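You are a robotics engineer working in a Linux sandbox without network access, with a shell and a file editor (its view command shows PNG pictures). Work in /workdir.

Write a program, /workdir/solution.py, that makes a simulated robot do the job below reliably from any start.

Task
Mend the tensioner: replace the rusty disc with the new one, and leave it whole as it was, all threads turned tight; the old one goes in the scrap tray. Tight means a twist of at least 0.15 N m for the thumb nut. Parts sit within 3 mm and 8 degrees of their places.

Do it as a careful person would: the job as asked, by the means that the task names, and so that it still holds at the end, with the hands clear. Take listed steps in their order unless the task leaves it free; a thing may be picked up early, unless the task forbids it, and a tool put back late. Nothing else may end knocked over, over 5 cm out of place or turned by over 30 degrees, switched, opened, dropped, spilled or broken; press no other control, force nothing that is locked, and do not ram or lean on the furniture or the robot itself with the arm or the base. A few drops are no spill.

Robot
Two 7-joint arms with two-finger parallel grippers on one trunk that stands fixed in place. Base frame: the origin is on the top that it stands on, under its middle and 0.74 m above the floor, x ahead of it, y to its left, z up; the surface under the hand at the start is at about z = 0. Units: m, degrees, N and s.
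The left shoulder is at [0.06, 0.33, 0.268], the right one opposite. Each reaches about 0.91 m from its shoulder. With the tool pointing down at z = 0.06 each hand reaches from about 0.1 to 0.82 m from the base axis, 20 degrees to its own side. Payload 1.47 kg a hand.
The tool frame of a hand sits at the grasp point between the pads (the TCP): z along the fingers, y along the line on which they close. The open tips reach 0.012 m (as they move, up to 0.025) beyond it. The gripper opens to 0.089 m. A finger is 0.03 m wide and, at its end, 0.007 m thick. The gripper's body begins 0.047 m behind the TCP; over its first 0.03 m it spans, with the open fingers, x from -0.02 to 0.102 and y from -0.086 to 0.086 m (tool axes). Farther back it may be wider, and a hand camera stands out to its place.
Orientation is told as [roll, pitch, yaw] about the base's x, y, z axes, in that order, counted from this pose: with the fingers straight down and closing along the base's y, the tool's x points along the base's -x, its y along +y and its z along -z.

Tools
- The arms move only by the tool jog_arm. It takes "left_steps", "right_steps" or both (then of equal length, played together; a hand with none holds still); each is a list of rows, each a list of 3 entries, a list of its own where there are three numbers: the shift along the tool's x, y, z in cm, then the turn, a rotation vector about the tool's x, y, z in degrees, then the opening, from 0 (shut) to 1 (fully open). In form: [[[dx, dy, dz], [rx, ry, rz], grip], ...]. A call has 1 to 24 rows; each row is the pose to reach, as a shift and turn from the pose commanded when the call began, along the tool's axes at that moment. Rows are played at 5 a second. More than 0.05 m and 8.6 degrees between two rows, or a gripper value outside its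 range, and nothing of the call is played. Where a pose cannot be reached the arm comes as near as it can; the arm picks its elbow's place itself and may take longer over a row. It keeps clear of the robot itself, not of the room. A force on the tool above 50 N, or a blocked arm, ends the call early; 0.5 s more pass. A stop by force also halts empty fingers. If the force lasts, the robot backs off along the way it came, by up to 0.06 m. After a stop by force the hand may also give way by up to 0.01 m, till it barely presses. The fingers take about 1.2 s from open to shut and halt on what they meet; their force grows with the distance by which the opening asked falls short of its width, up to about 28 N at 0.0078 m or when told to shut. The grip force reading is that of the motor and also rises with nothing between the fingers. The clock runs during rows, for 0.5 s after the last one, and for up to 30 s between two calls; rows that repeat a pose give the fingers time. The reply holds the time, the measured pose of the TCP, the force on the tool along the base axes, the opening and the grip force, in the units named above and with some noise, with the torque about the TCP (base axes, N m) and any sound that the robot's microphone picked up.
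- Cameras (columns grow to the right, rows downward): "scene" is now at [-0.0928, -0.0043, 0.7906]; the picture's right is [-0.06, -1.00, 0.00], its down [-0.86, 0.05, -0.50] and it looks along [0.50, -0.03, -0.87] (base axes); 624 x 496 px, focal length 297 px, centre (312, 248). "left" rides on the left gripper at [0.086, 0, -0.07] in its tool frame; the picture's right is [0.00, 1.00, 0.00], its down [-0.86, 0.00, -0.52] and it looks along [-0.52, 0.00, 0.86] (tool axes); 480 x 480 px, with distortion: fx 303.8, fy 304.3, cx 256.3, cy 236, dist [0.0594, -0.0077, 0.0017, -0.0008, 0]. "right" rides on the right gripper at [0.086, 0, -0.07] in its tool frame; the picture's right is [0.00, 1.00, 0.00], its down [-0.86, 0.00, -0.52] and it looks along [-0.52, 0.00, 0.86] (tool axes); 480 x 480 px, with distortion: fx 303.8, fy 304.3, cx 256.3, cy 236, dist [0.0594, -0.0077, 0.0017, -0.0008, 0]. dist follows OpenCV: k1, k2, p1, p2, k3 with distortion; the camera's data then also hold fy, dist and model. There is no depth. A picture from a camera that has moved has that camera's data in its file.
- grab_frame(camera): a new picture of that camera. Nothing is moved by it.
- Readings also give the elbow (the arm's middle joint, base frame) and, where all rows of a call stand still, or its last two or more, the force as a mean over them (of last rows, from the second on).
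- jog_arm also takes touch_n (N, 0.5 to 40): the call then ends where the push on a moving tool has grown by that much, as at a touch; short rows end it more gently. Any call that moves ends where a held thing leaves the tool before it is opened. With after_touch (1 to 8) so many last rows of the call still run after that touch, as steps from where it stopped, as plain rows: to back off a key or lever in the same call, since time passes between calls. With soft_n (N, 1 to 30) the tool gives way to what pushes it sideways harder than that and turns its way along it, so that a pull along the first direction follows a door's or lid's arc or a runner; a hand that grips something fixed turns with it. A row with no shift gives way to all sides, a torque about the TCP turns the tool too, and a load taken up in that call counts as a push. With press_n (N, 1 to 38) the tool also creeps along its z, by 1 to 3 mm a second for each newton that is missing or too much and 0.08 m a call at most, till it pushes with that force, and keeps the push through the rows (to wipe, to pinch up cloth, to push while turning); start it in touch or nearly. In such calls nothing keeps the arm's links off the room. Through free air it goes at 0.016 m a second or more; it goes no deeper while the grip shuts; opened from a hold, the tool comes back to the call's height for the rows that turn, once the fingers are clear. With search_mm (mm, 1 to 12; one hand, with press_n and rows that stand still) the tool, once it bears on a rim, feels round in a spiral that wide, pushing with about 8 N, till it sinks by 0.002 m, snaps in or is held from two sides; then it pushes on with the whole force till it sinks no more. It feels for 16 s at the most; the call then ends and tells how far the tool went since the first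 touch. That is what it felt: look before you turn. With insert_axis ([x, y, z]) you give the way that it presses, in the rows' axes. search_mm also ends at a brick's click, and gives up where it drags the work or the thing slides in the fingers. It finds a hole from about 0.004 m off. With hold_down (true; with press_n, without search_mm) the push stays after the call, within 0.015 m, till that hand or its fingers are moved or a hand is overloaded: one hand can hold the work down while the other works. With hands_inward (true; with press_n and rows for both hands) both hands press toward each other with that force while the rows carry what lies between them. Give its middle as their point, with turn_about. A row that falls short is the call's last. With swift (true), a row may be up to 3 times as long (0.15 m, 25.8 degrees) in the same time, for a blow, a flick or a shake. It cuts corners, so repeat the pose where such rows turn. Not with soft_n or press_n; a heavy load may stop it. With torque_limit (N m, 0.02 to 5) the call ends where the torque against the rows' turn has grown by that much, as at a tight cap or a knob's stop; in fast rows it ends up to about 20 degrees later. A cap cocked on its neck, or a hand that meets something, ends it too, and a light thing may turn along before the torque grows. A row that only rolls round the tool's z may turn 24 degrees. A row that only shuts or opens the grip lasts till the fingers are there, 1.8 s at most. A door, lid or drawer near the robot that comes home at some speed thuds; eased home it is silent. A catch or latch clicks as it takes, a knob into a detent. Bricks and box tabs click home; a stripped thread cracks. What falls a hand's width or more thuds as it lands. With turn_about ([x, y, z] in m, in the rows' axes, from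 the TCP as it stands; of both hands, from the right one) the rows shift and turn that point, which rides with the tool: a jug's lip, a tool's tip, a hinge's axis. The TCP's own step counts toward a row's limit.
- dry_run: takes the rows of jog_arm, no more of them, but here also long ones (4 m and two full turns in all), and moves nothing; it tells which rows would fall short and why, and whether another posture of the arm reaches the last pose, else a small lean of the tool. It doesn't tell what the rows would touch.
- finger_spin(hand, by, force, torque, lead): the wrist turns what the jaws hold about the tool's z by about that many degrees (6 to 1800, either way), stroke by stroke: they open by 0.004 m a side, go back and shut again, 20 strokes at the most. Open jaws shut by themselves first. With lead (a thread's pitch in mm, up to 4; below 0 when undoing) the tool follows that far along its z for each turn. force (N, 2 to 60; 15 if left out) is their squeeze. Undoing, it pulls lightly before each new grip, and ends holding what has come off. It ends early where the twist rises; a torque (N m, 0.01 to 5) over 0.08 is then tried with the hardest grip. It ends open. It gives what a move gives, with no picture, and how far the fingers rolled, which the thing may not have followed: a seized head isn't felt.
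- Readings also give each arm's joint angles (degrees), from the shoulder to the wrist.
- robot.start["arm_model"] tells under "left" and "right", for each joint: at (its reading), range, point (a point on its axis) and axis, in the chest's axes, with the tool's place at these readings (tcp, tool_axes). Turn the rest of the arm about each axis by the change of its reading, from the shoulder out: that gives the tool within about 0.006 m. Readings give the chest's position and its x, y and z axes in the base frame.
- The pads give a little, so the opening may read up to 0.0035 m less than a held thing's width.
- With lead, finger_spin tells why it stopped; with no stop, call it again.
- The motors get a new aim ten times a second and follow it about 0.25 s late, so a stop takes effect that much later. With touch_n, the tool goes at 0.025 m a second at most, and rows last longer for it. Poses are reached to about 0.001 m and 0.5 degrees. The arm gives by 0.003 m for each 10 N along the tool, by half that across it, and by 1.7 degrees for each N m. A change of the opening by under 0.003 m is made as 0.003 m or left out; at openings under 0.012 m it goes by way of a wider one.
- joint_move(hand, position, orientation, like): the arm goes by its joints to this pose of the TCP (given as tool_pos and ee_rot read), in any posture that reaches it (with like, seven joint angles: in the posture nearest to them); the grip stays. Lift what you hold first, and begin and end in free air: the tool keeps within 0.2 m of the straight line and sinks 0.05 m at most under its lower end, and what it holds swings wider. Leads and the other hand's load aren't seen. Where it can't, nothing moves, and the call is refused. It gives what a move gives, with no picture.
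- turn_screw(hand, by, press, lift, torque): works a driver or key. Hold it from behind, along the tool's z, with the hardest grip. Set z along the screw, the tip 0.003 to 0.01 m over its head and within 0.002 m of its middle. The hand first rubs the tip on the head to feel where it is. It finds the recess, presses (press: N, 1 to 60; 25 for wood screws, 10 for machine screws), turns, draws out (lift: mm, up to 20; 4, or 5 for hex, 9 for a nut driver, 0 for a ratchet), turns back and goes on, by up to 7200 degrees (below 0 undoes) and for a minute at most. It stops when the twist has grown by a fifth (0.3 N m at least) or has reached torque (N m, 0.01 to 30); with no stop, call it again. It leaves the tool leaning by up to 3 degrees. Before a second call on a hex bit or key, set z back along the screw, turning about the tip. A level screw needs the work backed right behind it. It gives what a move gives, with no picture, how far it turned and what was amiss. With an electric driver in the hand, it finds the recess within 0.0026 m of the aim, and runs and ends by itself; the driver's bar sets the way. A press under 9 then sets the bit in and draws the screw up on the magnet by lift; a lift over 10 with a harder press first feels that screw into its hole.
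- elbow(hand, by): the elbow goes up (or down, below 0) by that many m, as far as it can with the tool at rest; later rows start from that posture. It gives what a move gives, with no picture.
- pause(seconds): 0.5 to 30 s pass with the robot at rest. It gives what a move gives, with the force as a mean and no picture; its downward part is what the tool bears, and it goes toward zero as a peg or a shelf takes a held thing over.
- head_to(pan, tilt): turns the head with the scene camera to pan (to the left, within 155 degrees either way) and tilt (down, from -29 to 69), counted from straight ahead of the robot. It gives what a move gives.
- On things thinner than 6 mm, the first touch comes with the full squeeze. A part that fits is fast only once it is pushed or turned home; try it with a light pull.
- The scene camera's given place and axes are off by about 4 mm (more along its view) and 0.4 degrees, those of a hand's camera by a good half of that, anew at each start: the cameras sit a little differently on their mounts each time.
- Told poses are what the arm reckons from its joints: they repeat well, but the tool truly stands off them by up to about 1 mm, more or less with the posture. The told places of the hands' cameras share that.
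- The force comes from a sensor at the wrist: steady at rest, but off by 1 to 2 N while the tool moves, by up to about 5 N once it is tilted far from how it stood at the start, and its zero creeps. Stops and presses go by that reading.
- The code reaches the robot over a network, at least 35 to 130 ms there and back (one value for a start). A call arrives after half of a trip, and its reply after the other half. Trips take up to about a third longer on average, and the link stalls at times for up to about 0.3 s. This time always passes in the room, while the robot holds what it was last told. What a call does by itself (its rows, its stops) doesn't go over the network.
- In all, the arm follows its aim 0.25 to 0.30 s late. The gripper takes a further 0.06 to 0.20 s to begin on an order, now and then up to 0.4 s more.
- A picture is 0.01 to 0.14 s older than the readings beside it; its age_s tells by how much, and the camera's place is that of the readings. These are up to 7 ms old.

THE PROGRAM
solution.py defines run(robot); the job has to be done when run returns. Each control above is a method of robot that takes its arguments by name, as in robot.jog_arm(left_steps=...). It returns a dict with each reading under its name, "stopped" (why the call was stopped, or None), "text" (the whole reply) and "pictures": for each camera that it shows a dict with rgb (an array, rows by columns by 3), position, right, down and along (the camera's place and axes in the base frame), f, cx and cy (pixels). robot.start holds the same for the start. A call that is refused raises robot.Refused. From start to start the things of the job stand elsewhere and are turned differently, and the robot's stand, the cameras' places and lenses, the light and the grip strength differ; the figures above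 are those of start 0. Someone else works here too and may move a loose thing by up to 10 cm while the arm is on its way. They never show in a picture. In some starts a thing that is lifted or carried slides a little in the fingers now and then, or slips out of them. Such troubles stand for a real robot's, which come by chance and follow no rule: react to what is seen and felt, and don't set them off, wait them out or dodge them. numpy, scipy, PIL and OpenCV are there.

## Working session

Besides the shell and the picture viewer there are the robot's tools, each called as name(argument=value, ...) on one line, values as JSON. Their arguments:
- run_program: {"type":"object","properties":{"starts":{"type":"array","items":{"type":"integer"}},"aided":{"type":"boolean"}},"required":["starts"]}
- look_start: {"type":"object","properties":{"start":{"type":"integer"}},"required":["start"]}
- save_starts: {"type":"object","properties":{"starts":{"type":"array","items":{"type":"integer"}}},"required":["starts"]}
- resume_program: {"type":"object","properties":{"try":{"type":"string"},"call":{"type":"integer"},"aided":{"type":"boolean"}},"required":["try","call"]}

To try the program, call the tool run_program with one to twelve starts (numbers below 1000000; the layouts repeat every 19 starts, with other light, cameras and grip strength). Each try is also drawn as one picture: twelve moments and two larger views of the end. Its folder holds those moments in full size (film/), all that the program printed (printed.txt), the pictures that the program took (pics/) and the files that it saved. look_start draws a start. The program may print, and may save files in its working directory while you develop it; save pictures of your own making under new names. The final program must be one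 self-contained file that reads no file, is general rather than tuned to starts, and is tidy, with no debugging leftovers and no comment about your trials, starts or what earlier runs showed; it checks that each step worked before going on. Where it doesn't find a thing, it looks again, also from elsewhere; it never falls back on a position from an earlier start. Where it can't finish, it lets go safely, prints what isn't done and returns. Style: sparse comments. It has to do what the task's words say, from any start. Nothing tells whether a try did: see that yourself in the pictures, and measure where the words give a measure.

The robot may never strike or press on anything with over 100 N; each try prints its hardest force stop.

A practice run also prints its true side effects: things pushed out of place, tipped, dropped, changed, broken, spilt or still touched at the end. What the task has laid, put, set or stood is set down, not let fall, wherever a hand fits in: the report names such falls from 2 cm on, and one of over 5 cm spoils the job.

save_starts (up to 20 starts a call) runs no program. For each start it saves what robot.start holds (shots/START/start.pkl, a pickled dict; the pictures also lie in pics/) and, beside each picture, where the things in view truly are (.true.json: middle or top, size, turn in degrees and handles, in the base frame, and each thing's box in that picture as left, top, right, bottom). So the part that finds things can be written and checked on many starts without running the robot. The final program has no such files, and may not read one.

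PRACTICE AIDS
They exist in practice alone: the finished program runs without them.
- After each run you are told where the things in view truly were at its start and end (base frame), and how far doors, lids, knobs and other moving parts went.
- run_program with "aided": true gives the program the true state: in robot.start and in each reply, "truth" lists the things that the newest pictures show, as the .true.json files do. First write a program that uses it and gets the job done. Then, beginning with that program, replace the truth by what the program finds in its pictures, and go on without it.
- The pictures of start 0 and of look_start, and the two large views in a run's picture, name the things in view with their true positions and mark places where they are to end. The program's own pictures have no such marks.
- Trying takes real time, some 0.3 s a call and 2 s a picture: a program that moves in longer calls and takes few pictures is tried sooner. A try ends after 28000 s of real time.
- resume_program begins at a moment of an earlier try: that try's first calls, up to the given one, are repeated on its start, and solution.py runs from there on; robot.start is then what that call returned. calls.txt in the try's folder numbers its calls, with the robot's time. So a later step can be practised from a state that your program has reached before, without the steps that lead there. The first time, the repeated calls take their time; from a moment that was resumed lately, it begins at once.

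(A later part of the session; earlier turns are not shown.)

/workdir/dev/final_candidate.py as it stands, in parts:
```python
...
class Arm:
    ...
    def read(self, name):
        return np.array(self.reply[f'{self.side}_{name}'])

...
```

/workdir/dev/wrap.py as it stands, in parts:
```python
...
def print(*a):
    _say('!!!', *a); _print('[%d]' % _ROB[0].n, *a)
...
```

```bash
cd /workdir && sed -n 1030,1553p solution.py
```

```text
    def travel(self, pos, yaw, lean=0.0, floor=0.11):
        """Go to pos, keeping the fingertips above floor on the way and the hand over what stands there."""
        arm = self.arm
        start, end = np.r_[arm.pos, arm.yaw, arm.lean], np.r_[pos, yaw, lean]
        if np.linalg.norm(pos[:2] - arm.pos[:2]) < 4 * MM and np.abs(end - start)[3:].max() < 3:
            if np.linalg.norm(pos - arm.pos) > 0.3 * MM:
                arm.move(pos, yaw, lean)
            return
        states = np.linspace(start, end, len(arm.line(pos, yaw, lean, step=0.015 if self.held else 0.03)) + 1)
        # A part is carried no higher than it has to be.
        need = np.maximum(np.full(len(states), states[:, 2].min()) if self.held else states[:, 2], floor + 0.025)
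        need[[0, -1]] = np.maximum(need[[0, -1]], states[[0, -1], 2])
        need = np.maximum(need, [self.headroom(s[:2], *s[3:]) for s in states])
        need = np.maximum(need, np.maximum(np.r_[need[1:], 0], np.r_[0, need[:-1]]) - 0.006)
        states[:, 2] = np.minimum(np.maximum.accumulate(need), np.maximum.accumulate(need[::-1])[::-1])
        path, last = [], arm.pos
        for state in [*states, end]:
            n = max(int(np.ceil(np.linalg.norm(state[:3] - last) / (0.02 if self.held else 0.04))), 1)
            path += [(last + (state[:3] - last) * (i + 1) / n, attitude(*state[3:])) for i in range(n)]
            last = state[:3]
        arm.follow(path)

    def gets_to(self, pos, yaw):
        """Travel low to pos; where the way is barred, rise instead."""
        with suppress(Trouble):
            self.travel(pos, yaw, floor=0.03)
            return True
        self.arm.move(at(self.arm.pos, max(self.arm.pos[2], 0.16)))
        return False

    def lean_over(self, pos, yaw, lean):
        """Stand at a lean just over pos, coming upright from above."""
        self.travel(at(pos, max(self.headroom(pos, yaw), pos[2] + 0.04)), yaw, floor=0.04)
        self.travel(pos + 0.04 * UP, yaw, lean, floor=0.04)

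    def straighten(self):
        arm = self.arm
        self.travel(at(arm.pos, max(self.headroom(arm.pos, arm.yaw), arm.pos[2], 0.07)), arm.yaw, floor=0.04)

    def spread(self, gap):
        """Set the empty fingers' opening, high enough that they meet nothing on their way."""
        arm = self.arm
        z = max(self.headroom(arm.pos, arm.yaw, arm.lean, g) for g in np.linspace(arm.gap, gap, 5))
        if z > arm.pos[2] + MM:
            arm.move(at(arm.pos, z))
        arm.fingers(gap)

    def best_yaw(self, part, pos, gap):
        """The hand's turn, nearest the usual one, that leaves it room at pos, and by what margin."""
        low = self.arm.bearing(pos)
        yaws = sorted((y for y in WORK_YAW + np.arange(-90, 340, 10) if low + 20 < y < low + 335),
                      key=lambda y: abs(y - WORK_YAW) + 1000 * self.tried(part, y, 0))
        for margin in (0.012, 0.007, 0.003):
            rooms = self.table.room(np.array([pos + hand_points(gap) @ attitude(y).T for y in yaws]), margin, [part])
            for yaw in np.array(yaws)[rooms > -MM][:12]:
                if self.arm.reaches(pos, yaw, 0):
                    return yaw, margin
        return yaws[np.argmax(rooms)], 0.0

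    @contextmanager
    def trying(self, part, yaw, lean=0.0):
        """Note a way of handling a part as failed, unless all goes well."""
        self.failed.append((part, yaw, lean))
        yield
        self.failed.pop()

    def tried(self, part, yaw, lean):
        return sum(p is part and abs(y - yaw) < 35 and abs(a - lean) < 15 for p, y, a in self.failed)

    def misses(self, part):
        return sum(p is part for p, _, _ in self.failed)

    def can_stand(self, pos, yaw, lean=0.0):
        """Whether the arm takes this pose with the elbow up, and wrist and forearm clear of what stands there."""
        arm, wrist = self.arm, pos - 0.25 * attitude(yaw, lean)[:, 2]
        forearm = wrist + np.outer(np.arange(0, 0.21, 0.03), at(unit(arm.shoulder - wrist[:2]), 0.6))
        return (self.table.room(forearm, 0.06) > 0.105 and arm.joints_for(pos, yaw, lean) is not None
                and arm.reaches(pos, yaw, lean))

    # Taking and leaving parts

    def close_on(self, part, target, width):
        """Lower the open fingers round a part till the TCP is at target, and grip."""
        arm, target = self.arm, target - UP * 0.5 * MM * min(self.misses(part), 2)
        with self.trying(part, arm.yaw, arm.lean):
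            if arm.feel(target + 2.4 * MM * UP, step=4 * MM) or arm.feel(target, step=MM):
                if arm.pos[2] > target[2] + 2 * MM:
                    raise Trouble(f'the fingers met something beside the {part.name}')
                arm.move(at(target, arm.pos[2] + 0.7 * MM))
            arm.grip(width)

    def take(self, part, foot, tips):
        """Grip an upright part from above, with the fingertips at a height."""
        self.close_on(part, at(foot, tips + reach(2 * part.radius)), 2 * part.radius)
        pos, rot = self.arm.measured()
        self.held, self.grasp, self.upright = part, rot.T @ (foot - pos) * (1, 0, 1), True

    def lift(self, middle):
        """Raise the part just taken at middle, first out from under the discs on the post."""
        arm, away = self.arm, at(middle[:2] - self.post, 0)
        overlap = LOWER.radius + self.held.radius + 3 * MM - np.linalg.norm(away)
        if overlap > 0:
            arm.move(arm.pos + 2 * MM * UP)
            arm.move(arm.pos + overlap * unit(away), step=4 * MM)
        arm.move(arm.pos + 0.02 * UP, step=0.008)

    def release(self):
        arm = self.arm
        arm.fingers(float(arm.read('finger_gap')) + 0.012)
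        self.held = None

    def unscrew(self, foot):
        arm = self.arm
        start = arm.bearing(self.post) + 40
        arm.turn_to(start)
        self.take(NUT, foot, foot[2] + NUT.tips)
        risen = foot[2] - NUT.seat
        for _ in range(18):
            if arm.roll(-270, -0.75 * PITCH):
                raise Trouble('the nut would not turn')
            risen += 0.75 * PITCH
            here = at(self.post, arm.pos[2])
            if risen > 4.5 * MM:
                if not arm.feel(here + 4 * MM * UP, force=4, step=2 * MM):
                    arm.move(at(self.post, HOVER))
                    arm.turn_to(WORK_YAW)
                    return
                arm.move(here)
            arm.fingers(2 * NUT.radius + 0.008)
            arm.turn_to(start)
            arm.grip(2 * NUT.radius)
        raise Trouble('the nut does not come off')

    def take_off(self, part):
        arm, stack = self.arm, self.table.stack
        self.spread(2 * part.radius + 0.014)
        z, shot = self.on_post(part)
        self.last_seen[part] = self.post
        if z is not None:
            foot = at(self.post, z if z > part.seat + 2.5 * MM else part.seat)
            if part is RING and self.dial is None:
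                self.dial = dial(shot, part.locate(shot, foot, 1.5 * MM)[0])
            if part is NUT:
                self.tight = False
                self.unscrew(foot)
            else:
                self.take(part, foot, max(foot[2] + part.tips, OLD.seat + MM))
                if arm.feel(at(self.post, max(POST_TOP, z) + 0.008), force=6, step=5 * MM, point=self.grasp):
                    raise Trouble(f'the {part.name} does not lift')
        del stack[stack.index(part):]
        self.askew = False
        if z is None:
            raise Trouble(f'the {part.name} is not on the post')

    def lower(self, end):
        """Lower the TCP towards end till what it holds meets the table."""
        arm = self.arm
        touched = arm.feel(end + 7 * MM * UP, step=5 * MM) or arm.feel(end - 5 * MM * UP, step=1.2 * MM)
        if not touched and not arm.feel(end - 0.02 * UP, step=1.2 * MM):
            raise Trouble('the table is not where it should be')

    def set_down(self, spot):
        arm, part = self.arm, self.held
        self.lower(spot - arm.rot @ self.grasp)
        self.release()
        self.last_seen[part] = spot
        arm.move(at(arm.pos, spot[2] + 0.06))
        if self.upright:
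            self.table.loose[part] = (spot + UP * part.height / 2, UP)
        return self.upright and self.refind(part, self.look(), 0.012)

    def park(self):
        part, table, taken = self.held, self.table, []
        hand = hand_points(2 * part.radius + 0.014) @ attitude(WORK_YAW).T + UP * (MM + reach(2 * part.radius))
        for spot in table.spots(0.046, self.arm.shoulder):
            if table.room(spot + hand, 0.012) > -MM and all(np.linalg.norm(spot - other) > 0.04 for other in taken):
                self.travel(at(spot, 0.05) - attitude(WORK_YAW) @ self.grasp, WORK_YAW, floor=0.035)
                if bare_table(self.look(), grid(spot, 0.016, 0.004, 0)).mean() > 0.6:
                    return self.set_down(spot)
                taken.append(spot)
        raise Trouble('there is no bare place on the table')

    def find_tray(self):
        tray = self.table.tray
        for _ in range(4):
            self.travel(at(tray.xy, HOVER), WORK_YAW, floor=0.035)
            shot = self.look()
            match, xy, yaw = tray.candidates(shot, tray.xy, 0.02)[0]
            if match > 0.6 and np.linalg.norm(xy - tray.xy) < 0.018:
                tray.place(xy, yaw)
                return shot
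            self.survey()
        raise Trouble('the tray is not to be seen')

    def scrap(self):
        tray = self.table.tray
        for doubtful in (True, False):
            spot = at(tray.xy, 4 * MM)
            pos = spot + UP * self.grasp[2]
            self.travel(pos + 0.025 * UP, self.best_yaw(OLD, pos, 0.044)[0], floor=0.03)
            if not doubtful or tray.agreement(self.look()) > 0.84:
                break
            self.find_tray()
        self.scrapped = self.set_down(spot)

    def turning_place(self, part, hold):
        """A bare place and a turn of the hand at which it can set a part down leaning."""
        points = hand_points(hold.width + 0.012)
        for margin in (0.025, 0.01):
            for spot in self.table.spots(0.07, self.arm.shoulder)[::2]:
                for turn in (90, 270, 60, 120, 240, 300, 30, 330, 150, 210):
                    yaw = self.arm.bearing(spot) + turn
                    rot = attitude(yaw, hold.end_lean)
                    pos = at(spot - rot @ hold.local, hold.low)
                    if (self.table.room(pos + points @ rot.T, margin) > -MM and not self.tried(part, yaw, hold.end_lean)
                            and spot[0] > 0.2 and self.can_stand(pos, yaw, hold.end_lean)):
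                        return spot, pos, yaw
        raise Trouble(f'there is no room to turn the {part.name}')

    def rehandle(self, part):
        """Take a part as it lies and set it down in a free place, upright or nearer so."""
        arm, table = self.arm, self.table
        options = sorted(holds(table, part, arm), key=lambda h: h.cost + 0.8 * self.tried(part, h.yaw, h.lean))
        hold = next((h for h in options[:150] if self.can_stand(h.pos, h.yaw, h.lean)), None)
        if hold is None:
            self.lost.append(part)
            raise Trouble(f'the {part.name} lies where the hand cannot take it')
        self.spread(hold.width + 0.012)
        with self.trying(part, hold.yaw, hold.lean):
            self.lean_over(hold.pos, hold.yaw, hold.lean)
        self.close_on(part, hold.pos, hold.width)
        self.held, self.grasp, self.upright = part, hold.local + UP * part.radius, False
        axis = arm.rot.T @ table.lying(part)[1]
        self.lift(table.loose.pop(part)[0])
        self.straighten()
        spot, pos, yaw = self.turning_place(part, hold)
        with self.trying(part, yaw, hold.end_lean):
            self.lean_over(pos, yaw, hold.end_lean)
            self.lower(pos)
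        self.release()
        self.last_seen[part] = spot
        if part is NUT:
            table.nut_axis = arm.rot @ axis
        arm.move(arm.pos + 0.04 * UP)
        self.straighten()

    def approach(self, part):
        """Stand over a part if it is upright with room round it; returns its foot, the tips' height and a picture."""
        table, gap = self.table, 2 * part.radius + 0.014
        while part in table.loose and table.lying(part)[1][2] > 0.995:
            foot = table.loose[part][0] - UP * part.height / 2
            tips = max(foot[2] + part.tips, table.floor(foot) + 0.3 * MM)
            yaw, margin = self.best_yaw(part, at(foot, tips + reach(gap)), gap)
            if not margin:
                break
            self.spread(gap)
            with self.trying(part, yaw):
                self.travel(at(foot, max(foot[2] + part.height, 0.026) + 0.032), yaw)
            shot = self.look()
            if self.refind(part, shot, 0.015) and np.linalg.norm((table.loose[part][0] - foot)[:2]) < 3 * MM:
                return at(table.loose[part][0], foot[2]), tips, shot
        return None

    def pick_up(self, part):
        """Returns the hand's turn at which to fit the part, or None if it had to be set down anew first."""
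        arm, table = self.arm, self.table
        ready = self.approach(part)
        if not ready:
            self.seek(part)
            ready = self.approach(part)
        if not ready:
            if part not in table.loose:
                self.seek(part)
            self.rehandle(part)
            return None
        foot, tips, shot = ready
        yaw = arm.yaw + dial_turn(shot, foot, self.dial) if part is RING and self.dial is not None else WORK_YAW
        arm.move(at(foot, arm.pos[2]))
        self.take(part, foot, tips)
        del table.loose[part]
        seen, match = self.in_hand(self.look())
        self.grasp = seen if match > 0.35 else self.grasp
        self.lift(foot)
        if match > 0.35 or part is OLD or self.misses(part) > 1:
            return yaw
        self.failed.append((part, arm.yaw, 0))
        self.straighten()
        self.park()
        return None

    def foot(self):
        pos, rot = self.arm.measured()
        return pos + rot @ self.grasp

    def aim(self, view, yaw):
        """Look at the post and the held part with the hand at one turn, and bring them together at another."""
        seen, match = self.in_hand(self.over_post(view))
        if match > 0.3:
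            # A part that has slid down the fingers seems shifted along the tool's x.
            slide = seen[0] - self.grasp[0]
            self.grasp = seen if slide < 0.8 * MM else self.grasp + slide * UP
        self.arm.turn_to(yaw)
        self.arm.move(at(self.post, POST_TOP + 3 * MM), point=self.grasp, step=0.01)

    def put_on(self, part, yaw):
        arm = self.arm
        yaw = arm.bearing(self.post) + 310 if part is NUT else arm.within_turn(yaw, self.post)
        self.travel(at(self.post, HOVER), WORK_YAW, floor=0.035)
        for view in (yaw, WORK_YAW, yaw):
            self.aim(view, yaw)
            if self.slide_on(part):
                break
            arm.move(at(arm.pos, HOVER), step=0.01)
        else:
            raise Trouble(f'the {part.name} does not go on the post')
        if part is NUT and not self.start_thread():
            arm.move(at(arm.pos, HOVER), step=0.01)
            raise Trouble('the nut does not take the thread')
        self.release()
        if part is NUT:
            self.table.stack.append(NUT)
            return self.run_down()
        arm.move(at(arm.pos, HOVER))
        self.last_seen[part] = self.post
        self.check_post(part)

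    def slide_on(self, part):
        """Lower the held part over the post's tip and on till it bears; returns whether the post is in it."""
        arm, entered = self.arm, POST_TOP - 4 * MM
        end, enough = (entered - 4 * MM, entered + 2 * MM) if part is NUT else (part.seat - 2 * MM, part.seat + 6 * MM)
        for force in (2.0, 3.0):
            way = arm.line(at(self.post, min(entered, self.foot()[2])), step=1.6 * MM, point=self.grasp)
            way += [(way[-1][0] - UP * d, arm.rot) for d in np.linspace(0, min(entered, self.foot()[2]) - end, 13)[1:]]
            arm.play(way, touch_n=force)
            if self.foot()[2] < enough:
                return True
        arm.press(6, search_mm=3)
        return self.foot()[2] < POST_TOP - 1.5 * MM

    def start_thread(self):
        """Turn the nut on the post till a light pull no longer lifts it."""
        arm = self.arm
        start, self.table.nut_axis = arm.yaw, UP
        for attempt in range(3):
            if attempt:
                arm.feel(arm.pos - 6 * MM * UP, step=1.5 * MM)
                arm.fingers(2 * NUT.radius + 0.008)
                arm.turn_to(start)
                arm.grip(2 * NUT.radius)
            if self.foot()[2] < NUT.seat + 3.3 * MM:  # upside down, it slides past the thread
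                self.table.nut_axis = -UP
                break
            arm.follow(arm.line(at(self.post, self.foot()[2] - 1.2 * PITCH), start - 270, point=self.grasp))
            here = arm.pos
            if arm.feel(here + 3 * MM * UP, force=3, step=1.5 * MM):
                arm.move(here)
                return True
        return False

    def run_down(self):
        """Screw the nut home, stroke by stroke; the open fingers are round it."""
        arm = self.arm
        start, z, wanted = arm.bearing(self.post) + 310, arm.pos[2] + 1.5 * MM, TIGHT
        for _ in range(14):
            arm.turn_to(start)
            arm.move(at(self.post, z), start, 0)
            idle = arm.read('torque')[2]
            arm.grip(2 * NUT.radius)
            if arm.roll(270, 0.75 * PITCH, rate=12, torque_limit=0.09) or arm.read('torque')[2] - idle > 0.07:
                self.tight = self.twist(idle) > wanted
                wanted = max(wanted - 0.025, TIGHT - 0.05)
            z = max(z - (start - arm.yaw) / 360 * PITCH, NUT.seat + NUT.tips + reach(2 * NUT.radius) + 2.5 * MM)
            arm.fingers(2 * NUT.radius + 0.008)
            if self.tight:
                break
        if wanted == TIGHT:  # it spins freely
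            self.askew, self.table.nut_axis = True, -UP
        arm.fingers(0.04)
        arm.move(at(arm.pos, HOVER))
        arm.turn_to(WORK_YAW)

    def twist(self, idle):
        """Turn the nut on by small steps till it is tight; returns the greatest twist felt."""
        arm, peak = self.arm, 0.0
        for i in range(12):
            if arm.yaw < arm.bearing(arm.pos) + 16:
                break
            arm.roll(4)
            torque = arm.read('torque')[2] - idle
            peak = max(peak, torque)
            if peak > TIGHT or torque < peak - 0.06 or (i > 2 and peak < 0.06):
                break
        return peak

    def check_nut(self):
        """Returns whether the nut is home on the ring and tight; if not, sees to it that it will be."""
        z, shot = self.on_post(NUT)
        if z is None or RING.score(shot, at(self.post, RING.seat)) < -0.05:
            missing = NUT if z is None else RING
            self.table.stack.remove(missing)
            self.last_seen[missing] = self.post
        elif z > NUT.seat + 3 * MM:
            self.askew = True
        elif not self.tight:
            self.arm.fingers(2 * NUT.radius + 0.012)
            self.arm.feel(at(self.post, z + NUT.tips + reach(2 * NUT.radius) + MM))
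            self.run_down()
        else:
            return True
        return False

    def check_scrap(self):
        """Returns whether the rusty disc lies in the tray."""
        shot = self.find_tray()
        self.table.loose[OLD] = (at(self.last_seen[OLD], 4 * MM + OLD.height / 2), UP)
        self.scrapped = self.refind(OLD, shot, 0.025) and self.table.in_tray(OLD)
        return self.scrapped

    # The job

    def prepare(self):
        Arm(self.robot, 'right').swing([0, -22, 0, 76, 0, 104, -140])
        self.arm.swing(self.arm.joints_for(at(LOOKOUTS[0], 0.30), 0))
        self.survey()
        self.calibrate()
        self.table.loose[NEW] = (at(self.table.holder.xy, 0.016 + NEW.height / 2), UP)

    def step(self):
        """Do the next thing that is due; returns True when all is done."""
        fitted = self.table.stack[1:]
        if not self.mount.any():
            self.prepare()
        elif self.arm.drift > 40:
            self.stand_high()
        elif self.askew or fitted != MENDED[:len(fitted)]:
            part = CUP if fitted[-1] is SPRING else fitted[-1]
            self.take_off(part)
            self.scrap() if part is OLD else self.park()
        elif not self.scrapped and self.lost.count(OLD) < 2 and self.misses(OLD) < 6:
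            if self.pick_up(OLD) is not None:
                self.scrap()
        elif len(fitted) < len(MENDED):
            yaw = self.pick_up(MENDED[len(fitted)])
            if yaw is not None:
                self.put_on(MENDED[len(fitted)], yaw)
        else:
            return self.check_nut() and (not self.scrapped or self.check_scrap())
        return False

    def regroup(self):
        """Leave what is held where it is safe, and bring the empty hand up."""
        arm, part, table = self.arm, self.held, self.table
        foot = self.foot()
        by_post = part is not None and np.linalg.norm(foot[:2] - self.post) < 0.02
        if part:
            self.last_seen[part] = foot
        if part is CUP:
            self.last_seen[SPRING] = foot
        if part and arm.width and not (by_post and foot[2] < POST_TOP - MM):
            if foot[2] > table.floor(foot) + 0.02:
                self.straighten()
                if arm.drift > 75:
                    self.stand_high()
                return self.park()
            arm.feel(arm.pos - 0.03 * UP, step=2 * MM)
        arm.fingers(max(float(arm.read('finger_gap')), 2 * part.radius if part else 0) + 0.012)
        self.held = None
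        try:
            arm.move(at(arm.pos, max(arm.pos[2] + 0.02, HOVER)))
        except Trouble:  # hemmed in by the other arm
            arm.move(arm.pos + at(0.06 * unit(arm.shoulder - arm.pos[:2]), 0))
        self.straighten()
        if by_post and part not in table.stack:
            self.check_post(part)
        if part and part not in table.stack and part not in table.loose:
            self.seek(part)
            self.scrapped |= part is OLD and foot[2] < 0.045 and table.in_tray(OLD)

    def work(self):
        troubles, muddled = [], False
        for _ in range(40):
            try:
                if muddled:
                    self.regroup()
                muddled = False
                if self.step():
                    break
            except (Trouble, self.robot.Refused) as trouble:
                troubles, muddled = troubles + [str(trouble)], True
                if len(troubles) > 12 or any(self.lost.count(part) > 2 for part in MENDED):
                    break
        return troubles

    def withdraw(self):
        """Let go and stand clear, by the plainest way if the usual one fails."""
        arm, troubles = self.arm, (Trouble, self.robot.Refused)
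        with suppress(*troubles):
            if self.held or arm.width:
                self.regroup()
            if self.overview:
                self.stand_high()
            return
        with suppress(*troubles):
            if self.held:
                arm.feel(arm.pos - 0.3 * UP, step=1.5 * MM)
        with suppress(*troubles):
            self.release()
            arm.play(arm.line(arm.pos + 0.1 * UP))

    def undone(self):
        fitted = self.table.stack[1:]
        wrong = [] if self.scrapped else ['the rusty disc is not in the scrap tray']
        wrong += [f'the {part.name} is not fitted' for part in MENDED if part not in fitted]
        wrong += ['the rusty disc is still on the post'] * (OLD in fitted)
        wrong += [f'the {part.name} is not down in its place' for part in fitted[-1:] if self.askew]
        return wrong + ([] if self.tight else ['the thumb nut has not been tightened'])


def run(robot):
    job = Job(robot)
    troubles = job.work()
    job.withdraw()
    if job.undone():
        print('Not done:', '; '.join(job.undone()) + '.', *[f'Last trouble: {why}.' for why in troubles[-1:]])
```

```bash
cd /workdir && python3 - <<'P'
import ast,re,collections,builtins,symtable
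src=open('solution.py').read()
t=ast.parse(src)
names=collections.Counter(re.findall(r'[A-Za-z_]\w*',src))
for n in ast.walk(t):
    if isinstance(n,(ast.FunctionDef,ast.ClassDef)) and names[n.name]<2: print('unused',n.name)
    if isinstance(n,ast.alias) and names[n.asname or n.name]<2: print('unused import',n.name)
    if isinstance(n,ast.Name) and isinstance(n.ctx,ast.Store) and names[n.id]<2: print('unused var',n.id,n.lineno)
    if isinstance(n,ast.Attribute) and isinstance(n.ctx,ast.Store) and names[n.attr]<2: print('unused attr',n.attr)
top=symtable.symtable(src,'s','exec')
g={s.get_name() for s in top.get_symbols() if s.is_assigned() or s.is_imported() or s.is_namespace()}
def walk(tb):
    for s in tb.get_symbols():
        if s.is_global() and s.is_referenced() and s.get_name() not in g and not hasattr(builtins,s.get_name()): print('undefined',s.get_name(),tb.get_name())
    for c in tb.get_children(): walk(c)
walk(top)
# attribute use on self/arm/table
import importlib.util
spec=importlib.util.spec_from_file_location('s','solution.py');m=importlib.util.module_from_spec(spec);spec.loader.exec_module(m)
defined={n.attr for n in ast.walk(t) if isinstance(n,ast.Attribute) and isinstance(n.ctx,ast.Store)}|{n.name for n in ast.walk(t) if isinstance(n,ast.FunctionDef)}
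for n in ast.walk(t):
    if isinstance(n,ast.Attribute) and isinstance(n.value,ast.Name) and n.value.id in('self','arm','table','part','tray','shot','job') and n.attr not in defined: print('attr?',n.value.id,n.attr,n.lineno)
P
cp solution.py dev/final_candidate.py; md5sum solution.py
```

```text
attr? self MIDDLE 654
attr? self HALF 654
attr? self CELL 654
attr? self CELL 671
attr? self CELL 668
attr? self HALF 700
attr? table MIDDLE 886
attr? self MIDDLE 700
38bacfc6730f3da7fbdadbde83d0da23  solution.py
```

run_program(starts=[2001,2002,2003,2004,2005,2006,2007,2008,2009,2010], aided=false)

```text
start 2001: the program ran to its end; ended at 420 s after 251 calls; force stops 0; side effects: none; picture: runs/051_start2001/film.png
truly, at the start (base frame, m): tensioner block middle [0.303, 0.065, 0.048], turned -112.0 degrees; new disc middle [0.365, -0.103, 0.019], turned -127.0 degrees; spring cup middle [0.303, 0.065, 0.059], turned -112.0 degrees; number ring middle [0.303, 0.065, 0.082], turned -112.0 degrees; thumb nut middle [0.303, 0.065, 0.093], turned -112.0 degrees; rusty disc middle [0.303, 0.065, 0.053], turned -112.0 degrees; scrap tray top [0.248, -0.083, 0.004], turned -90.0 degrees; tensioner leaflet middle [0.569, -0.027, 0.133], turned -92.0 degrees; spare disc holder middle [0.365, -0.103, 0.013], turned -127.0 degrees; scrap tray middle [0.248, -0.083, 0.009], turned -90.0 degrees; parts board middle [0.308, 0.207, 0.013], turned 0.0 degrees; short frame clamp middle [0.388, 0.362, 0.007], turned -102.0 degrees; long frame clamp middle [0.248, 0.362, 0.007], turned -2.0 degrees
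truly, at the end (base frame, m): tensioner block middle [0.303, 0.065, 0.048], turned -112.0 degrees; new disc middle [0.302, 0.064, 0.052], turned -127.0 degrees; spring cup middle [0.302, 0.064, 0.059], turned -113.0 degrees; tension spring middle [0.302, 0.064, 0.068], turned -113.0 degrees; number ring middle [0.302, 0.065, 0.082], turned -113.0 degrees; thumb nut middle [0.303, 0.065, 0.093], turned 141.0 degrees; rusty disc middle [0.253, -0.086, 0.007], turned -122.0 degrees; scrap tray top [0.248, -0.083, 0.004], turned -90.0 degrees; tensioner leaflet middle [0.569, -0.027, 0.133], turned -92.0 degrees; spare disc holder middle [0.365, -0.103, 0.013], turned -127.0 degrees; scrap tray middle [0.248, -0.083, 0.009], turned -90.0 degrees; parts board middle [0.308, 0.207, 0.013], turned 0.0 degrees

start 2002: the program ran to its end; ended at 429 s after 255 calls; force stops 0; side effects: none; picture: runs/051_start2002/film.png
truly, at the start (base frame, m): tensioner block middle [0.313, 0.128, 0.048], turned -56.0 degrees; new disc middle [0.387, -0.003, 0.019], turned -112.0 degrees; spring cup middle [0.313, 0.128, 0.059], turned -56.0 degrees; number ring middle [0.313, 0.128, 0.082], turned -56.0 degrees; thumb nut middle [0.313, 0.128, 0.093], turned -56.0 degrees; rusty disc middle [0.313, 0.128, 0.053], turned -56.0 degrees; scrap tray top [0.248, -0.033, 0.004], turned -90.0 degrees; short frame clamp middle [0.388, 0.412, 0.007], turned -102.0 degrees; tensioner leaflet middle [0.569, 0.118, 0.133], turned -90.0 degrees; parts board middle [0.308, 0.257, 0.013], turned 0.0 degrees; long frame clamp middle [0.248, 0.412, 0.007], turned -2.0 degrees; patchwork strip middle [0.403, 0.587, 0.027], turned -90.0 degrees; spare disc holder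 middle [0.387, -0.003, 0.013], turned -112.0 degrees; border frame middle [0.263, 0.587, 0.018], turned -90.0 degrees; scrap tray middle [0.248, -0.033, 0.009], turned -90.0 degrees
truly, at the end (base frame, m): tensioner block middle [0.313, 0.128, 0.048], turned -56.0 degrees; new disc middle [0.313, 0.128, 0.052], turned -114.0 degrees; spring cup middle [0.313, 0.127, 0.059], turned -55.0 degrees; tension spring middle [0.313, 0.128, 0.068], turned -56.0 degrees; number ring middle [0.313, 0.128, 0.082], turned -56.0 degrees; thumb nut middle [0.313, 0.128, 0.093], turned -158.0 degrees; rusty disc middle [0.245, -0.034, 0.007], turned -66.0 degrees; scrap tray top [0.248, -0.033, 0.004], turned -90.0 degrees; spare disc holder middle [0.387, -0.003, 0.013], turned -112.0 degrees; scrap tray middle [0.248, -0.033, 0.009], turned -90.0 degrees; tensioner leaflet middle [0.569, 0.118, 0.133], turned -90.0 degrees; parts board middle [0.308, 0.257, 0.013], turned 0.0 degrees

start 2003: the program ran to its end; ended at 435 s after 249 calls; force stops 0; side effects: none; picture: runs/051_start2003/film.png
truly, at the start (base frame, m): tensioner block middle [0.315, 0.077, 0.048], turned -125.0 degrees; new disc middle [0.332, -0.051, 0.019], turned -74.0 degrees; number ring middle [0.315, 0.077, 0.082], turned -125.0 degrees; thumb nut middle [0.315, 0.077, 0.093], turned -125.0 degrees; scrap tray top [0.198, -0.083, 0.004], turned -90.0 degrees; tensioner leaflet middle [0.519, 0.043, 0.133], turned -88.0 degrees; short frame clamp middle [0.338, 0.362, 0.007], turned -102.0 degrees; spare disc holder middle [0.332, -0.051, 0.013], turned -74.0 degrees; parts board middle [0.258, 0.207, 0.013], turned 0.0 degrees; scrap tray middle [0.198, -0.083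, 0.009], turned -90.0 degrees; patchwork strip middle [0.353, 0.537, 0.027], turned -90.0 degrees; long frame clamp middle [0.198, 0.362, 0.007], turned -2.0 degrees; border frame middle [0.213, 0.537, 0.018], turned -90.0 degrees
truly, at the end (base frame, m): tensioner block middle [0.315, 0.077, 0.048], turned -125.0 degrees; new disc middle [0.315, 0.077, 0.052], turned -74.0 degrees; spring cup middle [0.314, 0.076, 0.059], turned -125.0 degrees; number ring middle [0.314, 0.076, 0.082], turned -126.0 degrees; thumb nut middle [0.315, 0.077, 0.093], turned -123.0 degrees; rusty disc middle [0.2, -0.086, 0.007], turned -135.0 degrees; scrap tray top [0.198, -0.083, 0.004], turned -90.0 degrees; tensioner leaflet middle [0.519, 0.043, 0.133], turned -88.0 degrees; spare disc holder middle [0.332, -0.051, 0.013], turned -74.0 degrees; scrap tray middle [0.198, -0.083, 0.009], turned -90.0 degrees; parts board middle [0.258, 0.207, 0.013], turned 0.0 degrees

start 2004: the program ran to its end; ended at 431 s after 247 calls; force stops 0; side effects: none; picture: runs/051_start2004/film.png
truly, at the start (base frame, m): tensioner block middle [0.335, 0.034, 0.048], turned -127.0 degrees; new disc middle [0.419, -0.115, 0.019], turned -113.0 degrees; spring cup middle [0.335, 0.034, 0.059], turned -127.0 degrees; number ring middle [0.335, 0.034, 0.082], turned -127.0 degrees; thumb nut middle [0.335, 0.034, 0.093], turned -127.0 degrees; rusty disc middle [0.335, 0.034, 0.053], turned -127.0 degrees; scrap tray top [0.298, -0.133, 0.004], turned -90.0 degrees; spare disc holder middle [0.419, -0.115, 0.013], turned -113.0 degrees; scrap tray middle [0.298, -0.133, 0.009], turned -90.0 degrees; parts board middle [0.358, 0.157, 0.013], turned 0.0 degrees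; short frame clamp middle [0.438, 0.312, 0.007], turned -102.0 degrees; tensioner leaflet middle [0.592, 0.0, 0.133], turned -91.0 degrees; long frame clamp middle [0.298, 0.312, 0.007], turned -2.0 degrees; patchwork strip middle [0.453, 0.487, 0.027], turned -90.0 degrees; border frame middle [0.313, 0.487, 0.018], turned -90.0 degrees
truly, at the end (base frame, m): tensioner block middle [0.335, 0.034, 0.048], turned -127.0 degrees; new disc middle [0.334, 0.033, 0.052], turned -133.0 degrees; spring cup middle [0.335, 0.034, 0.059], turned -127.0 degrees; tension spring middle [0.335, 0.034, 0.068], turned -127.0 degrees; number ring middle [0.336, 0.034, 0.082], turned -128.0 degrees; thumb nut middle [0.335, 0.034, 0.093], turned -127.0 degrees; rusty disc middle [0.299, -0.136, 0.007], turned -137.0 degrees; scrap tray top [0.298, -0.133, 0.004], turned -90.0 degrees; parts board middle [0.358, 0.157, 0.013], turned 0.0 degrees; tensioner leaflet middle [0.592, 0.0, 0.133], turned -91.0 degrees; spare disc holder middle [0.419, -0.115, 0.013], turned -113.0 degrees; scrap tray middle [0.298, -0.133, 0.009], turned -90.0 degrees; long frame clamp middle [0.298, 0.312, 0.007], turned -2.0 degrees; short frame clamp middle [0.438, 0.312, 0.007], turned -102.0 degrees

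start 2005: the program ran to its end; ended at 508 s after 285 calls; force stops 0; side effects: none; picture: runs/051_start2005/film.png
truly, at the start (base frame, m): tensioner block middle [0.298, 0.053, 0.048], turned -64.0 degrees; new disc middle [0.369, -0.137, 0.019], turned -61.0 degrees; spring cup middle [0.298, 0.053, 0.059], turned -64.0 degrees; number ring middle [0.298, 0.053, 0.082], turned -64.0 degrees; thumb nut middle [0.298, 0.053, 0.093], turned -64.0 degrees; rusty disc middle [0.298, 0.053, 0.053], turned -64.0 degrees; scrap tray top [0.248, -0.083, 0.004], turned -90.0 degrees; tensioner leaflet middle [0.532, 0.076, 0.133], turned -90.0 degrees; parts board middle [0.308, 0.207, 0.013], turned 0.0 degrees; spare disc holder middle [0.369, -0.137, 0.013], turned -61.0 degrees; scrap tray middle [0.248, -0.083, 0.009], turned -90.0 degrees; short frame clamp middle [0.388, 0.362, 0.007], turned -102.0 degrees; long frame clamp middle [0.248, 0.362, 0.007], turned -2.0 degrees
truly, at the end (base frame, m): tensioner block middle [0.298, 0.053, 0.048], turned -64.0 degrees; new disc middle [0.298, 0.052, 0.052], turned -115.0 degrees; spring cup middle [0.298, 0.052, 0.059], turned -63.0 degrees; tension spring middle [0.298, 0.052, 0.068], turned -63.0 degrees; number ring middle [0.298, 0.053, 0.082], turned -62.0 degrees; thumb nut middle [0.298, 0.053, 0.093], turned -176.0 degrees; rusty disc middle [0.25, -0.079, 0.007], turned -74.0 degrees; scrap tray top [0.248, -0.083, 0.004], turned -90.0 degrees; tensioner leaflet middle [0.532, 0.076, 0.133], turned -90.0 degrees; scrap tray middle [0.248, -0.083, 0.009], turned -90.0 degrees; spare disc holder middle [0.369, -0.137, 0.013], turned -61.0 degrees; parts board middle [0.308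, 0.207, 0.013], turned 0.0 degrees

start 2006: the program ran to its end; ended at 420 s after 252 calls; force stops 0; side effects: none; picture: runs/051_start2006/film.png
truly, at the start (base frame, m): tensioner block middle [0.264, 0.07, 0.048], turned -59.0 degrees; new disc middle [0.325, -0.084, 0.019], turned -100.0 degrees; spring cup middle [0.264, 0.07, 0.059], turned -59.0 degrees; number ring middle [0.264, 0.07, 0.082], turned -59.0 degrees; thumb nut middle [0.264, 0.07, 0.093], turned -59.0 degrees; rusty disc middle [0.264, 0.07, 0.053], turned -59.0 degrees; scrap tray top [0.198, -0.083, 0.004], turned -90.0 degrees; tensioner leaflet middle [0.513, 0.095, 0.133], turned -88.0 degrees; spare disc holder middle [0.325, -0.084, 0.013], turned -100.0 degrees; short frame clamp middle [0.338, 0.362, 0.007], turned -102.0 degrees; scrap tray middle [0.198, -0.083, 0.009], turned -90.0 degrees; parts board middle [0.258, 0.207, 0.013], turned 0.0 degrees; long frame clamp middle [0.198, 0.362, 0.007], turned -2.0 degrees; patchwork strip middle [0.353, 0.537, 0.027], turned -90.0 degrees; border frame middle [0.213, 0.537, 0.018], turned -90.0 degrees
truly, at the end (base frame, m): tensioner block middle [0.264, 0.07, 0.048], turned -59.0 degrees; new disc middle [0.265, 0.07, 0.052], turned -100.0 degrees; spring cup middle [0.264, 0.069, 0.059], turned -56.0 degrees; tension spring middle [0.265, 0.069, 0.068], turned -56.0 degrees; number ring middle [0.264, 0.069, 0.082], turned -59.0 degrees; thumb nut middle [0.264, 0.07, 0.093], turned -172.0 degrees; rusty disc middle [0.198, -0.084, 0.007], turned -68.0 degrees; scrap tray top [0.198, -0.083, 0.004], turned -90.0 degrees; tensioner leaflet middle [0.513, 0.095, 0.133], turned -88.0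 degrees; spare disc holder middle [0.325, -0.084, 0.013], turned -100.0 degrees; scrap tray middle [0.198, -0.083, 0.009], turned -90.0 degrees; parts board middle [0.258, 0.207, 0.013], turned 0.0 degrees; short frame clamp middle [0.338, 0.362, 0.007], turned -102.0 degrees

start 2007: the program ran to its end; ended at 428 s after 251 calls; force stops 0; side effects: none; picture: runs/051_start2007/film.png
truly, at the start (base frame, m): tensioner block middle [0.302, 0.101, 0.048], turned -95.0 degrees; new disc middle [0.303, -0.096, 0.019], turned -115.0 degrees; spring cup middle [0.302, 0.101, 0.059], turned -95.0 degrees; tension spring middle [0.302, 0.101, 0.068], turned -95.0 degrees; number ring middle [0.302, 0.101, 0.082], turned -95.0 degrees; thumb nut middle [0.302, 0.101, 0.093], turned -95.0 degrees; rusty disc middle [0.302, 0.101, 0.053], turned -95.0 degrees; scrap tray top [0.198, -0.033, 0.004], turned -90.0 degrees; tensioner leaflet middle [0.493, 0.022, 0.133], turned -89.0 degrees; short frame clamp middle [0.338, 0.412, 0.007], turned -102.0 degrees; spare disc holder middle [0.303, -0.096, 0.013], turned -115.0 degrees; parts board middle [0.258, 0.257, 0.013], turned 0.0 degrees; scrap tray middle [0.198, -0.033, 0.009], turned -90.0 degrees; long frame clamp middle [0.198, 0.412, 0.007], turned -2.0 degrees; patchwork strip middle [0.353, 0.587, 0.027], turned -90.0 degrees; border frame middle [0.213, 0.587, 0.018], turned -90.0 degrees
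truly, at the end (base frame, m): tensioner block middle [0.302, 0.101, 0.048], turned -95.0 degrees; new disc middle [0.302, 0.101, 0.052], turned -115.0 degrees; number ring middle [0.302, 0.101, 0.082], turned -97.0 degrees; thumb nut middle [0.302, 0.101, 0.093], turned 148.0 degrees; rusty disc middle [0.199, -0.039, 0.007], turned -105.0 degrees; scrap tray top [0.198, -0.033, 0.004], turned -90.0 degrees; tensioner leaflet middle [0.493, 0.022, 0.133], turned -89.0 degrees; spare disc holder middle [0.303, -0.096, 0.013], turned -115.0 degrees; scrap tray middle [0.198, -0.033, 0.009], turned -90.0 degrees; parts board middle [0.258, 0.257, 0.013], turned 0.0 degrees

start 2008: the program ran to its end; ended at 458 s after 256 calls; force stops 0; side effects: none; picture: runs/051_start2008/film.png
truly, at the start (base frame, m): tensioner block middle [0.222, 0.125, 0.048], turned -148.0 degrees; new disc middle [0.33, -0.054, 0.019], turned -102.0 degrees; number ring middle [0.222, 0.125, 0.082], turned -148.0 degrees; thumb nut middle [0.222, 0.125, 0.093], turned -148.0 degrees; scrap tray top [0.198, -0.033, 0.004], turned -90.0 degrees; short frame clamp middle [0.338, 0.412, 0.007], turned -102.0 degrees; patchwork strip middle [0.353, 0.587, 0.027], turned -90.0 degrees; tensioner leaflet middle [0.501, 0.181, 0.133], turned -92.0 degrees; spare disc holder middle [0.33, -0.054, 0.013], turned -102.0 degrees; parts board middle [0.258, 0.257, 0.013], turned 0.0 degrees; scrap tray middle [0.198, -0.033, 0.009], turned -90.0 degrees
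truly, at the end (base frame, m): tensioner block middle [0.222, 0.125, 0.048], turned -149.0 degrees; new disc middle [0.222, 0.125, 0.052], turned -101.0 degrees; spring cup middle [0.222, 0.125, 0.059], turned -149.0 degrees; tension spring middle [0.222, 0.124, 0.068], turned -150.0 degrees; number ring middle [0.221, 0.125, 0.082], turned -150.0 degrees; thumb nut middle [0.222, 0.125, 0.093], turned 94.0 degrees; rusty disc middle [0.198, -0.033, 0.007], turned -158.0 degrees; scrap tray top [0.198, -0.033, 0.004], turned -90.0 degrees; spare disc holder middle [0.33, -0.054, 0.013], turned -102.0 degrees; tensioner leaflet middle [0.501, 0.181, 0.133], turned -92.0 degrees; scrap tray middle [0.198, -0.033, 0.009], turned -90.0 degrees; parts board middle [0.258, 0.257, 0.013], turned 0.0 degrees

start 2009: the program ran to its end; ended at 436 s after 260 calls; force stops 0; side effects: none; picture: runs/051_start2009/film.png
truly, at the start (base frame, m): tensioner block middle [0.374, 0.084, 0.048], turned -125.0 degrees; new disc middle [0.346, -0.149, 0.019], turned -97.0 degrees; spring cup middle [0.374, 0.084, 0.059], turned -125.0 degrees; number ring middle [0.374, 0.084, 0.082], turned -125.0 degrees; thumb nut middle [0.374, 0.084, 0.093], turned -125.0 degrees; rusty disc middle [0.374, 0.084, 0.053], turned -125.0 degrees; scrap tray top [0.248, -0.083, 0.004], turned -90.0 degrees; spare disc holder middle [0.346, -0.149, 0.013], turned -97.0 degrees; tensioner leaflet middle [0.564, 0.076, 0.133], turned -94.0 degrees; scrap tray middle [0.248, -0.083, 0.009], turned -90.0 degrees; parts board middle [0.308, 0.207, 0.013], turned 0.0 degrees; short frame clamp middle [0.388, 0.362, 0.007], turned -102.0 degrees; long frame clamp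 middle [0.248, 0.362, 0.007], turned -2.0 degrees; patchwork strip middle [0.403, 0.537, 0.027], turned -90.0 degrees
truly, at the end (base frame, m): tensioner block middle [0.373, 0.084, 0.048], turned -125.0 degrees; number ring middle [0.373, 0.084, 0.082], turned -125.0 degrees; thumb nut middle [0.373, 0.084, 0.093], turned -145.0 degrees; rusty disc middle [0.247, -0.086, 0.007], turned -134.0 degrees; scrap tray top [0.248, -0.083, 0.004], turned -90.0 degrees; tensioner leaflet middle [0.564, 0.076, 0.133], turned -94.0 degrees; scrap tray middle [0.248, -0.083, 0.009], turned -90.0 degrees; spare disc holder middle [0.346, -0.149, 0.013], turned -97.0 degrees; parts board middle [0.308, 0.207, 0.013], turned 0.0 degrees

start 2010: the program ran to its end; ended at 443 s after 252 calls; force stops 0; side effects: none; picture: runs/051_start2010/film.png
truly, at the start (base frame, m): tensioner block middle [0.313, 0.125, 0.048], turned -112.0 degrees; new disc middle [0.415, -0.009, 0.019], turned -61.0 degrees; spring cup middle [0.313, 0.125, 0.059], turned -112.0 degrees; number ring middle [0.313, 0.125, 0.082], turned -112.0 degrees; thumb nut middle [0.313, 0.125, 0.093], turned -112.0 degrees; rusty disc middle [0.313, 0.125, 0.053], turned -112.0 degrees; scrap tray top [0.298, -0.033, 0.004], turned -90.0 degrees; spare disc holder middle [0.415, -0.009, 0.013], turned -61.0 degrees; parts board middle [0.358, 0.257, 0.013], turned 0.0 degrees; scrap tray middle [0.298, -0.033, 0.009], turned -90.0 degrees; tensioner leaflet middle [0.599, 0.143, 0.133], turned -88.0 degrees; short frame clamp middle [0.438, 0.412, 0.007], turned -102.0 degrees; long frame clamp middle [0.298, 0.412, 0.007], turned -2.0 degrees; patchwork strip middle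 [0.453, 0.587, 0.027], turned -90.0 degrees; border frame middle [0.313, 0.587, 0.018], turned -90.0 degrees
truly, at the end (base frame, m): tensioner block middle [0.313, 0.125, 0.048], turned -112.0 degrees; new disc middle [0.314, 0.125, 0.053], turned -59.0 degrees; spring cup middle [0.314, 0.125, 0.059], turned -113.0 degrees; tension spring middle [0.314, 0.125, 0.068], turned -113.0 degrees; number ring middle [0.313, 0.125, 0.082], turned -113.0 degrees; thumb nut middle [0.313, 0.125, 0.093], turned 166.0 degrees; rusty disc middle [0.295, -0.036, 0.007], turned -122.0 degrees; scrap tray top [0.298, -0.033, 0.004], turned -90.0 degrees; scrap tray middle [0.298, -0.033, 0.009], turned -90.0 degrees; spare disc holder middle [0.415, -0.009, 0.013], turned -61.0 degrees; tensioner leaflet middle [0.599, 0.143, 0.133], turned -88.0 degrees; parts board middle [0.358, 0.257, 0.013], turned 0.0 degrees
```

View /workdir/runs/051_start2009/film.png

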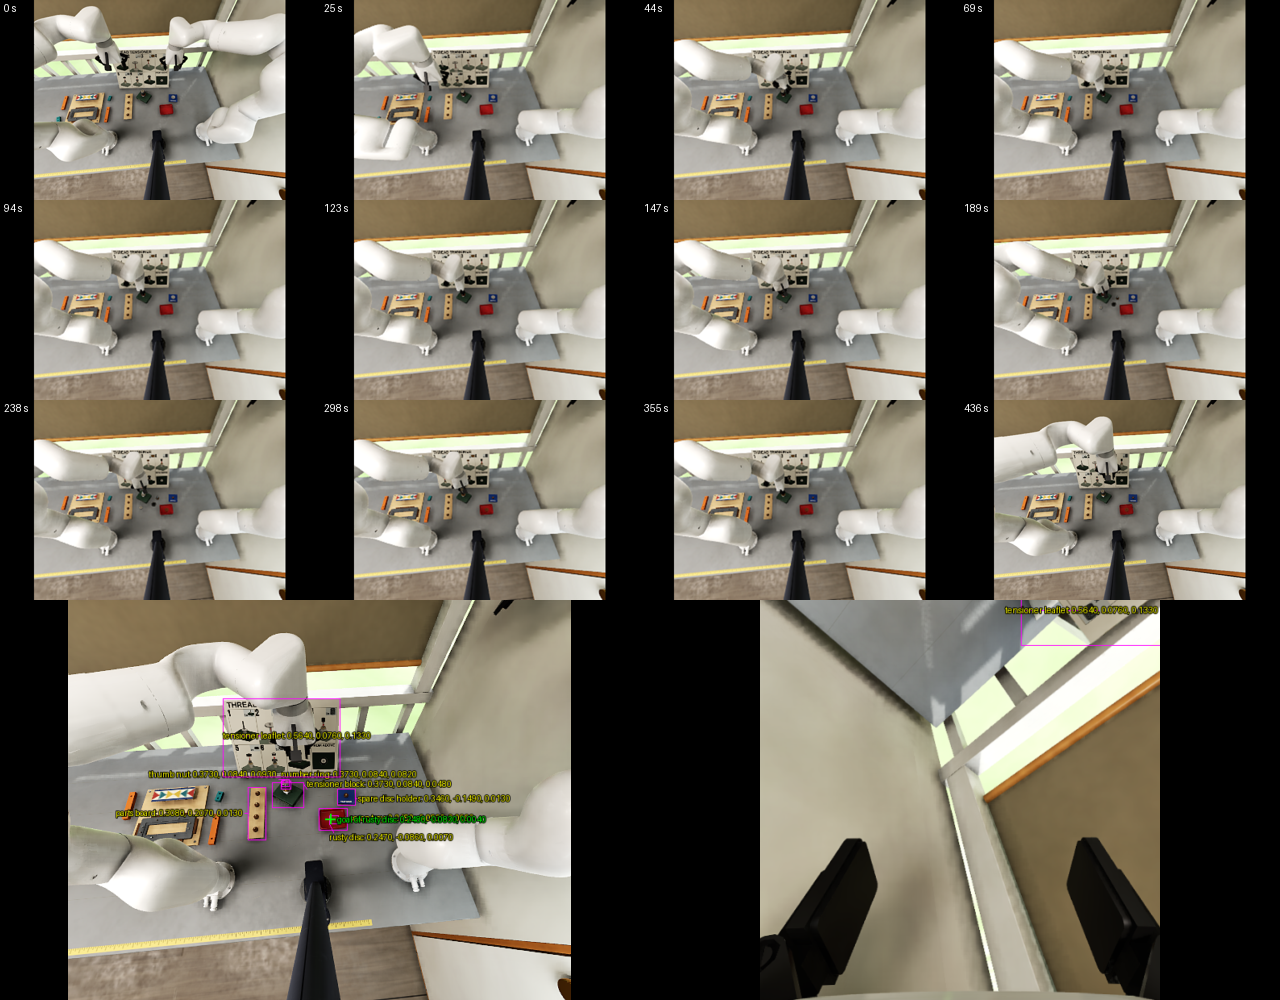

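```bash
cd /workdir && for d in runs/051_start*; do echo $d $(wc -c < $d/printed.txt) $(ls $d/pics | wc -l); done; ls runs/051_start2005; cat dev/mont3.py; head -30 runs/051_start2005/calls.txt | cut -c1-200
```

```text
runs/051_start2001 0 86
runs/051_start2002 0 88
runs/051_start2003 0 86
runs/051_start2004 0 88
runs/051_start2005 0 100
runs/051_start2006 0 86
runs/051_start2007 0 86
runs/051_start2008 0 86
runs/051_start2009 0 88
runs/051_start2010 0 88
calls.txt
film
film.png
pics
printed.txt
solution.py
import sys,glob,cv2,numpy as np
run,s,a,b=sys.argv[1:5]; step=int(sys.argv[5]) if len(sys.argv)>5 else 1
fs=sorted(glob.glob(f'/workdir/runs/{run}_start{s}/pics/*_left.png'))[1:]
calls=[l.split()[0] for l in open(f'/workdir/runs/{run}_start{s}/calls.txt') if 'grab_frame' in l]
ims=[]
for i in list(range(len(fs)))[int(a):int(b):step]:
    im=cv2.resize(cv2.imread(fs[i])[70:430,76:436],(200,200),interpolation=cv2.INTER_AREA)
    cv2.putText(im,f'{i}/{calls[i]}',(3,14),0,0.45,(0,255,255),1); ims.append(im)
while len(ims)%8: ims.append(ims[0]*0)
cv2.imwrite('/workdir/v/a.png',np.vstack([np.hstack(ims[i:i+8]) for i in range(0,len(ims),8)]))
1 2.5 s joint_move
2 4.8 s joint_move
3 4.9 s grab_frame
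4 7.7 s jog_arm
5 7.8 s grab_frame
6 10.4 s jog_arm
7 10.6 s grab_frame
8 15.2 s jog_arm
9 17.4 s jog_arm
10 17.6 s grab_frame
11 20.6 s jog_arm
12 20.7 s grab_frame
13 25.4 s jog_arm
14 27.8 s jog_arm
15 29.9 s joint_move
16 30.0 s grab_frame
17 36.5 s jog_arm
18 37.7 s pause
19 37.8 s grab_frame
20 40.2 s jog_arm
21 41.3 s pause
22 41.4 s grab_frame
23 42.7 s jog_arm
24 44.1 s jog_arm
25 45.2 s pause
26 45.3 s grab_frame
27 47.0 s jog_arm
28 48.1 s pause
29 48.2 s grab_frame
30 49.9 s jog_arm
```

```bash
cd /workdir && cat > dev/ends.py <<'P'
import sys,glob,cv2,numpy as np
run=sys.argv[1]
rows=[]
for d in sorted(glob.glob(f'/workdir/runs/{run}_start*')):
    fs=sorted(glob.glob(d+'/pics/*_left.png'))
    a=cv2.resize(cv2.imread(fs[-2])[170:370,156:356],(300,300),interpolation=cv2.INTER_CUBIC)
    b=cv2.resize(cv2.imread(fs[-1])[100:400,106:406],(300,300),interpolation=cv2.INTER_AREA)
    cv2.putText(a,d.split('start')[1],(3,18),0,0.6,(0,255,255),2)
    rows.append(np.vstack([a,b[60:260]]))
while len(rows)%5: rows.append(rows[0]*0)
cv2.imwrite('/workdir/v/b.png',np.vstack([np.hstack(rows[i:i+5]) for i in range(0,len(rows),5)]))
P
python3 dev/ends.py 051; python3 dev/mont3.py 051 2005 11 60
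```

```text
(no output)
```

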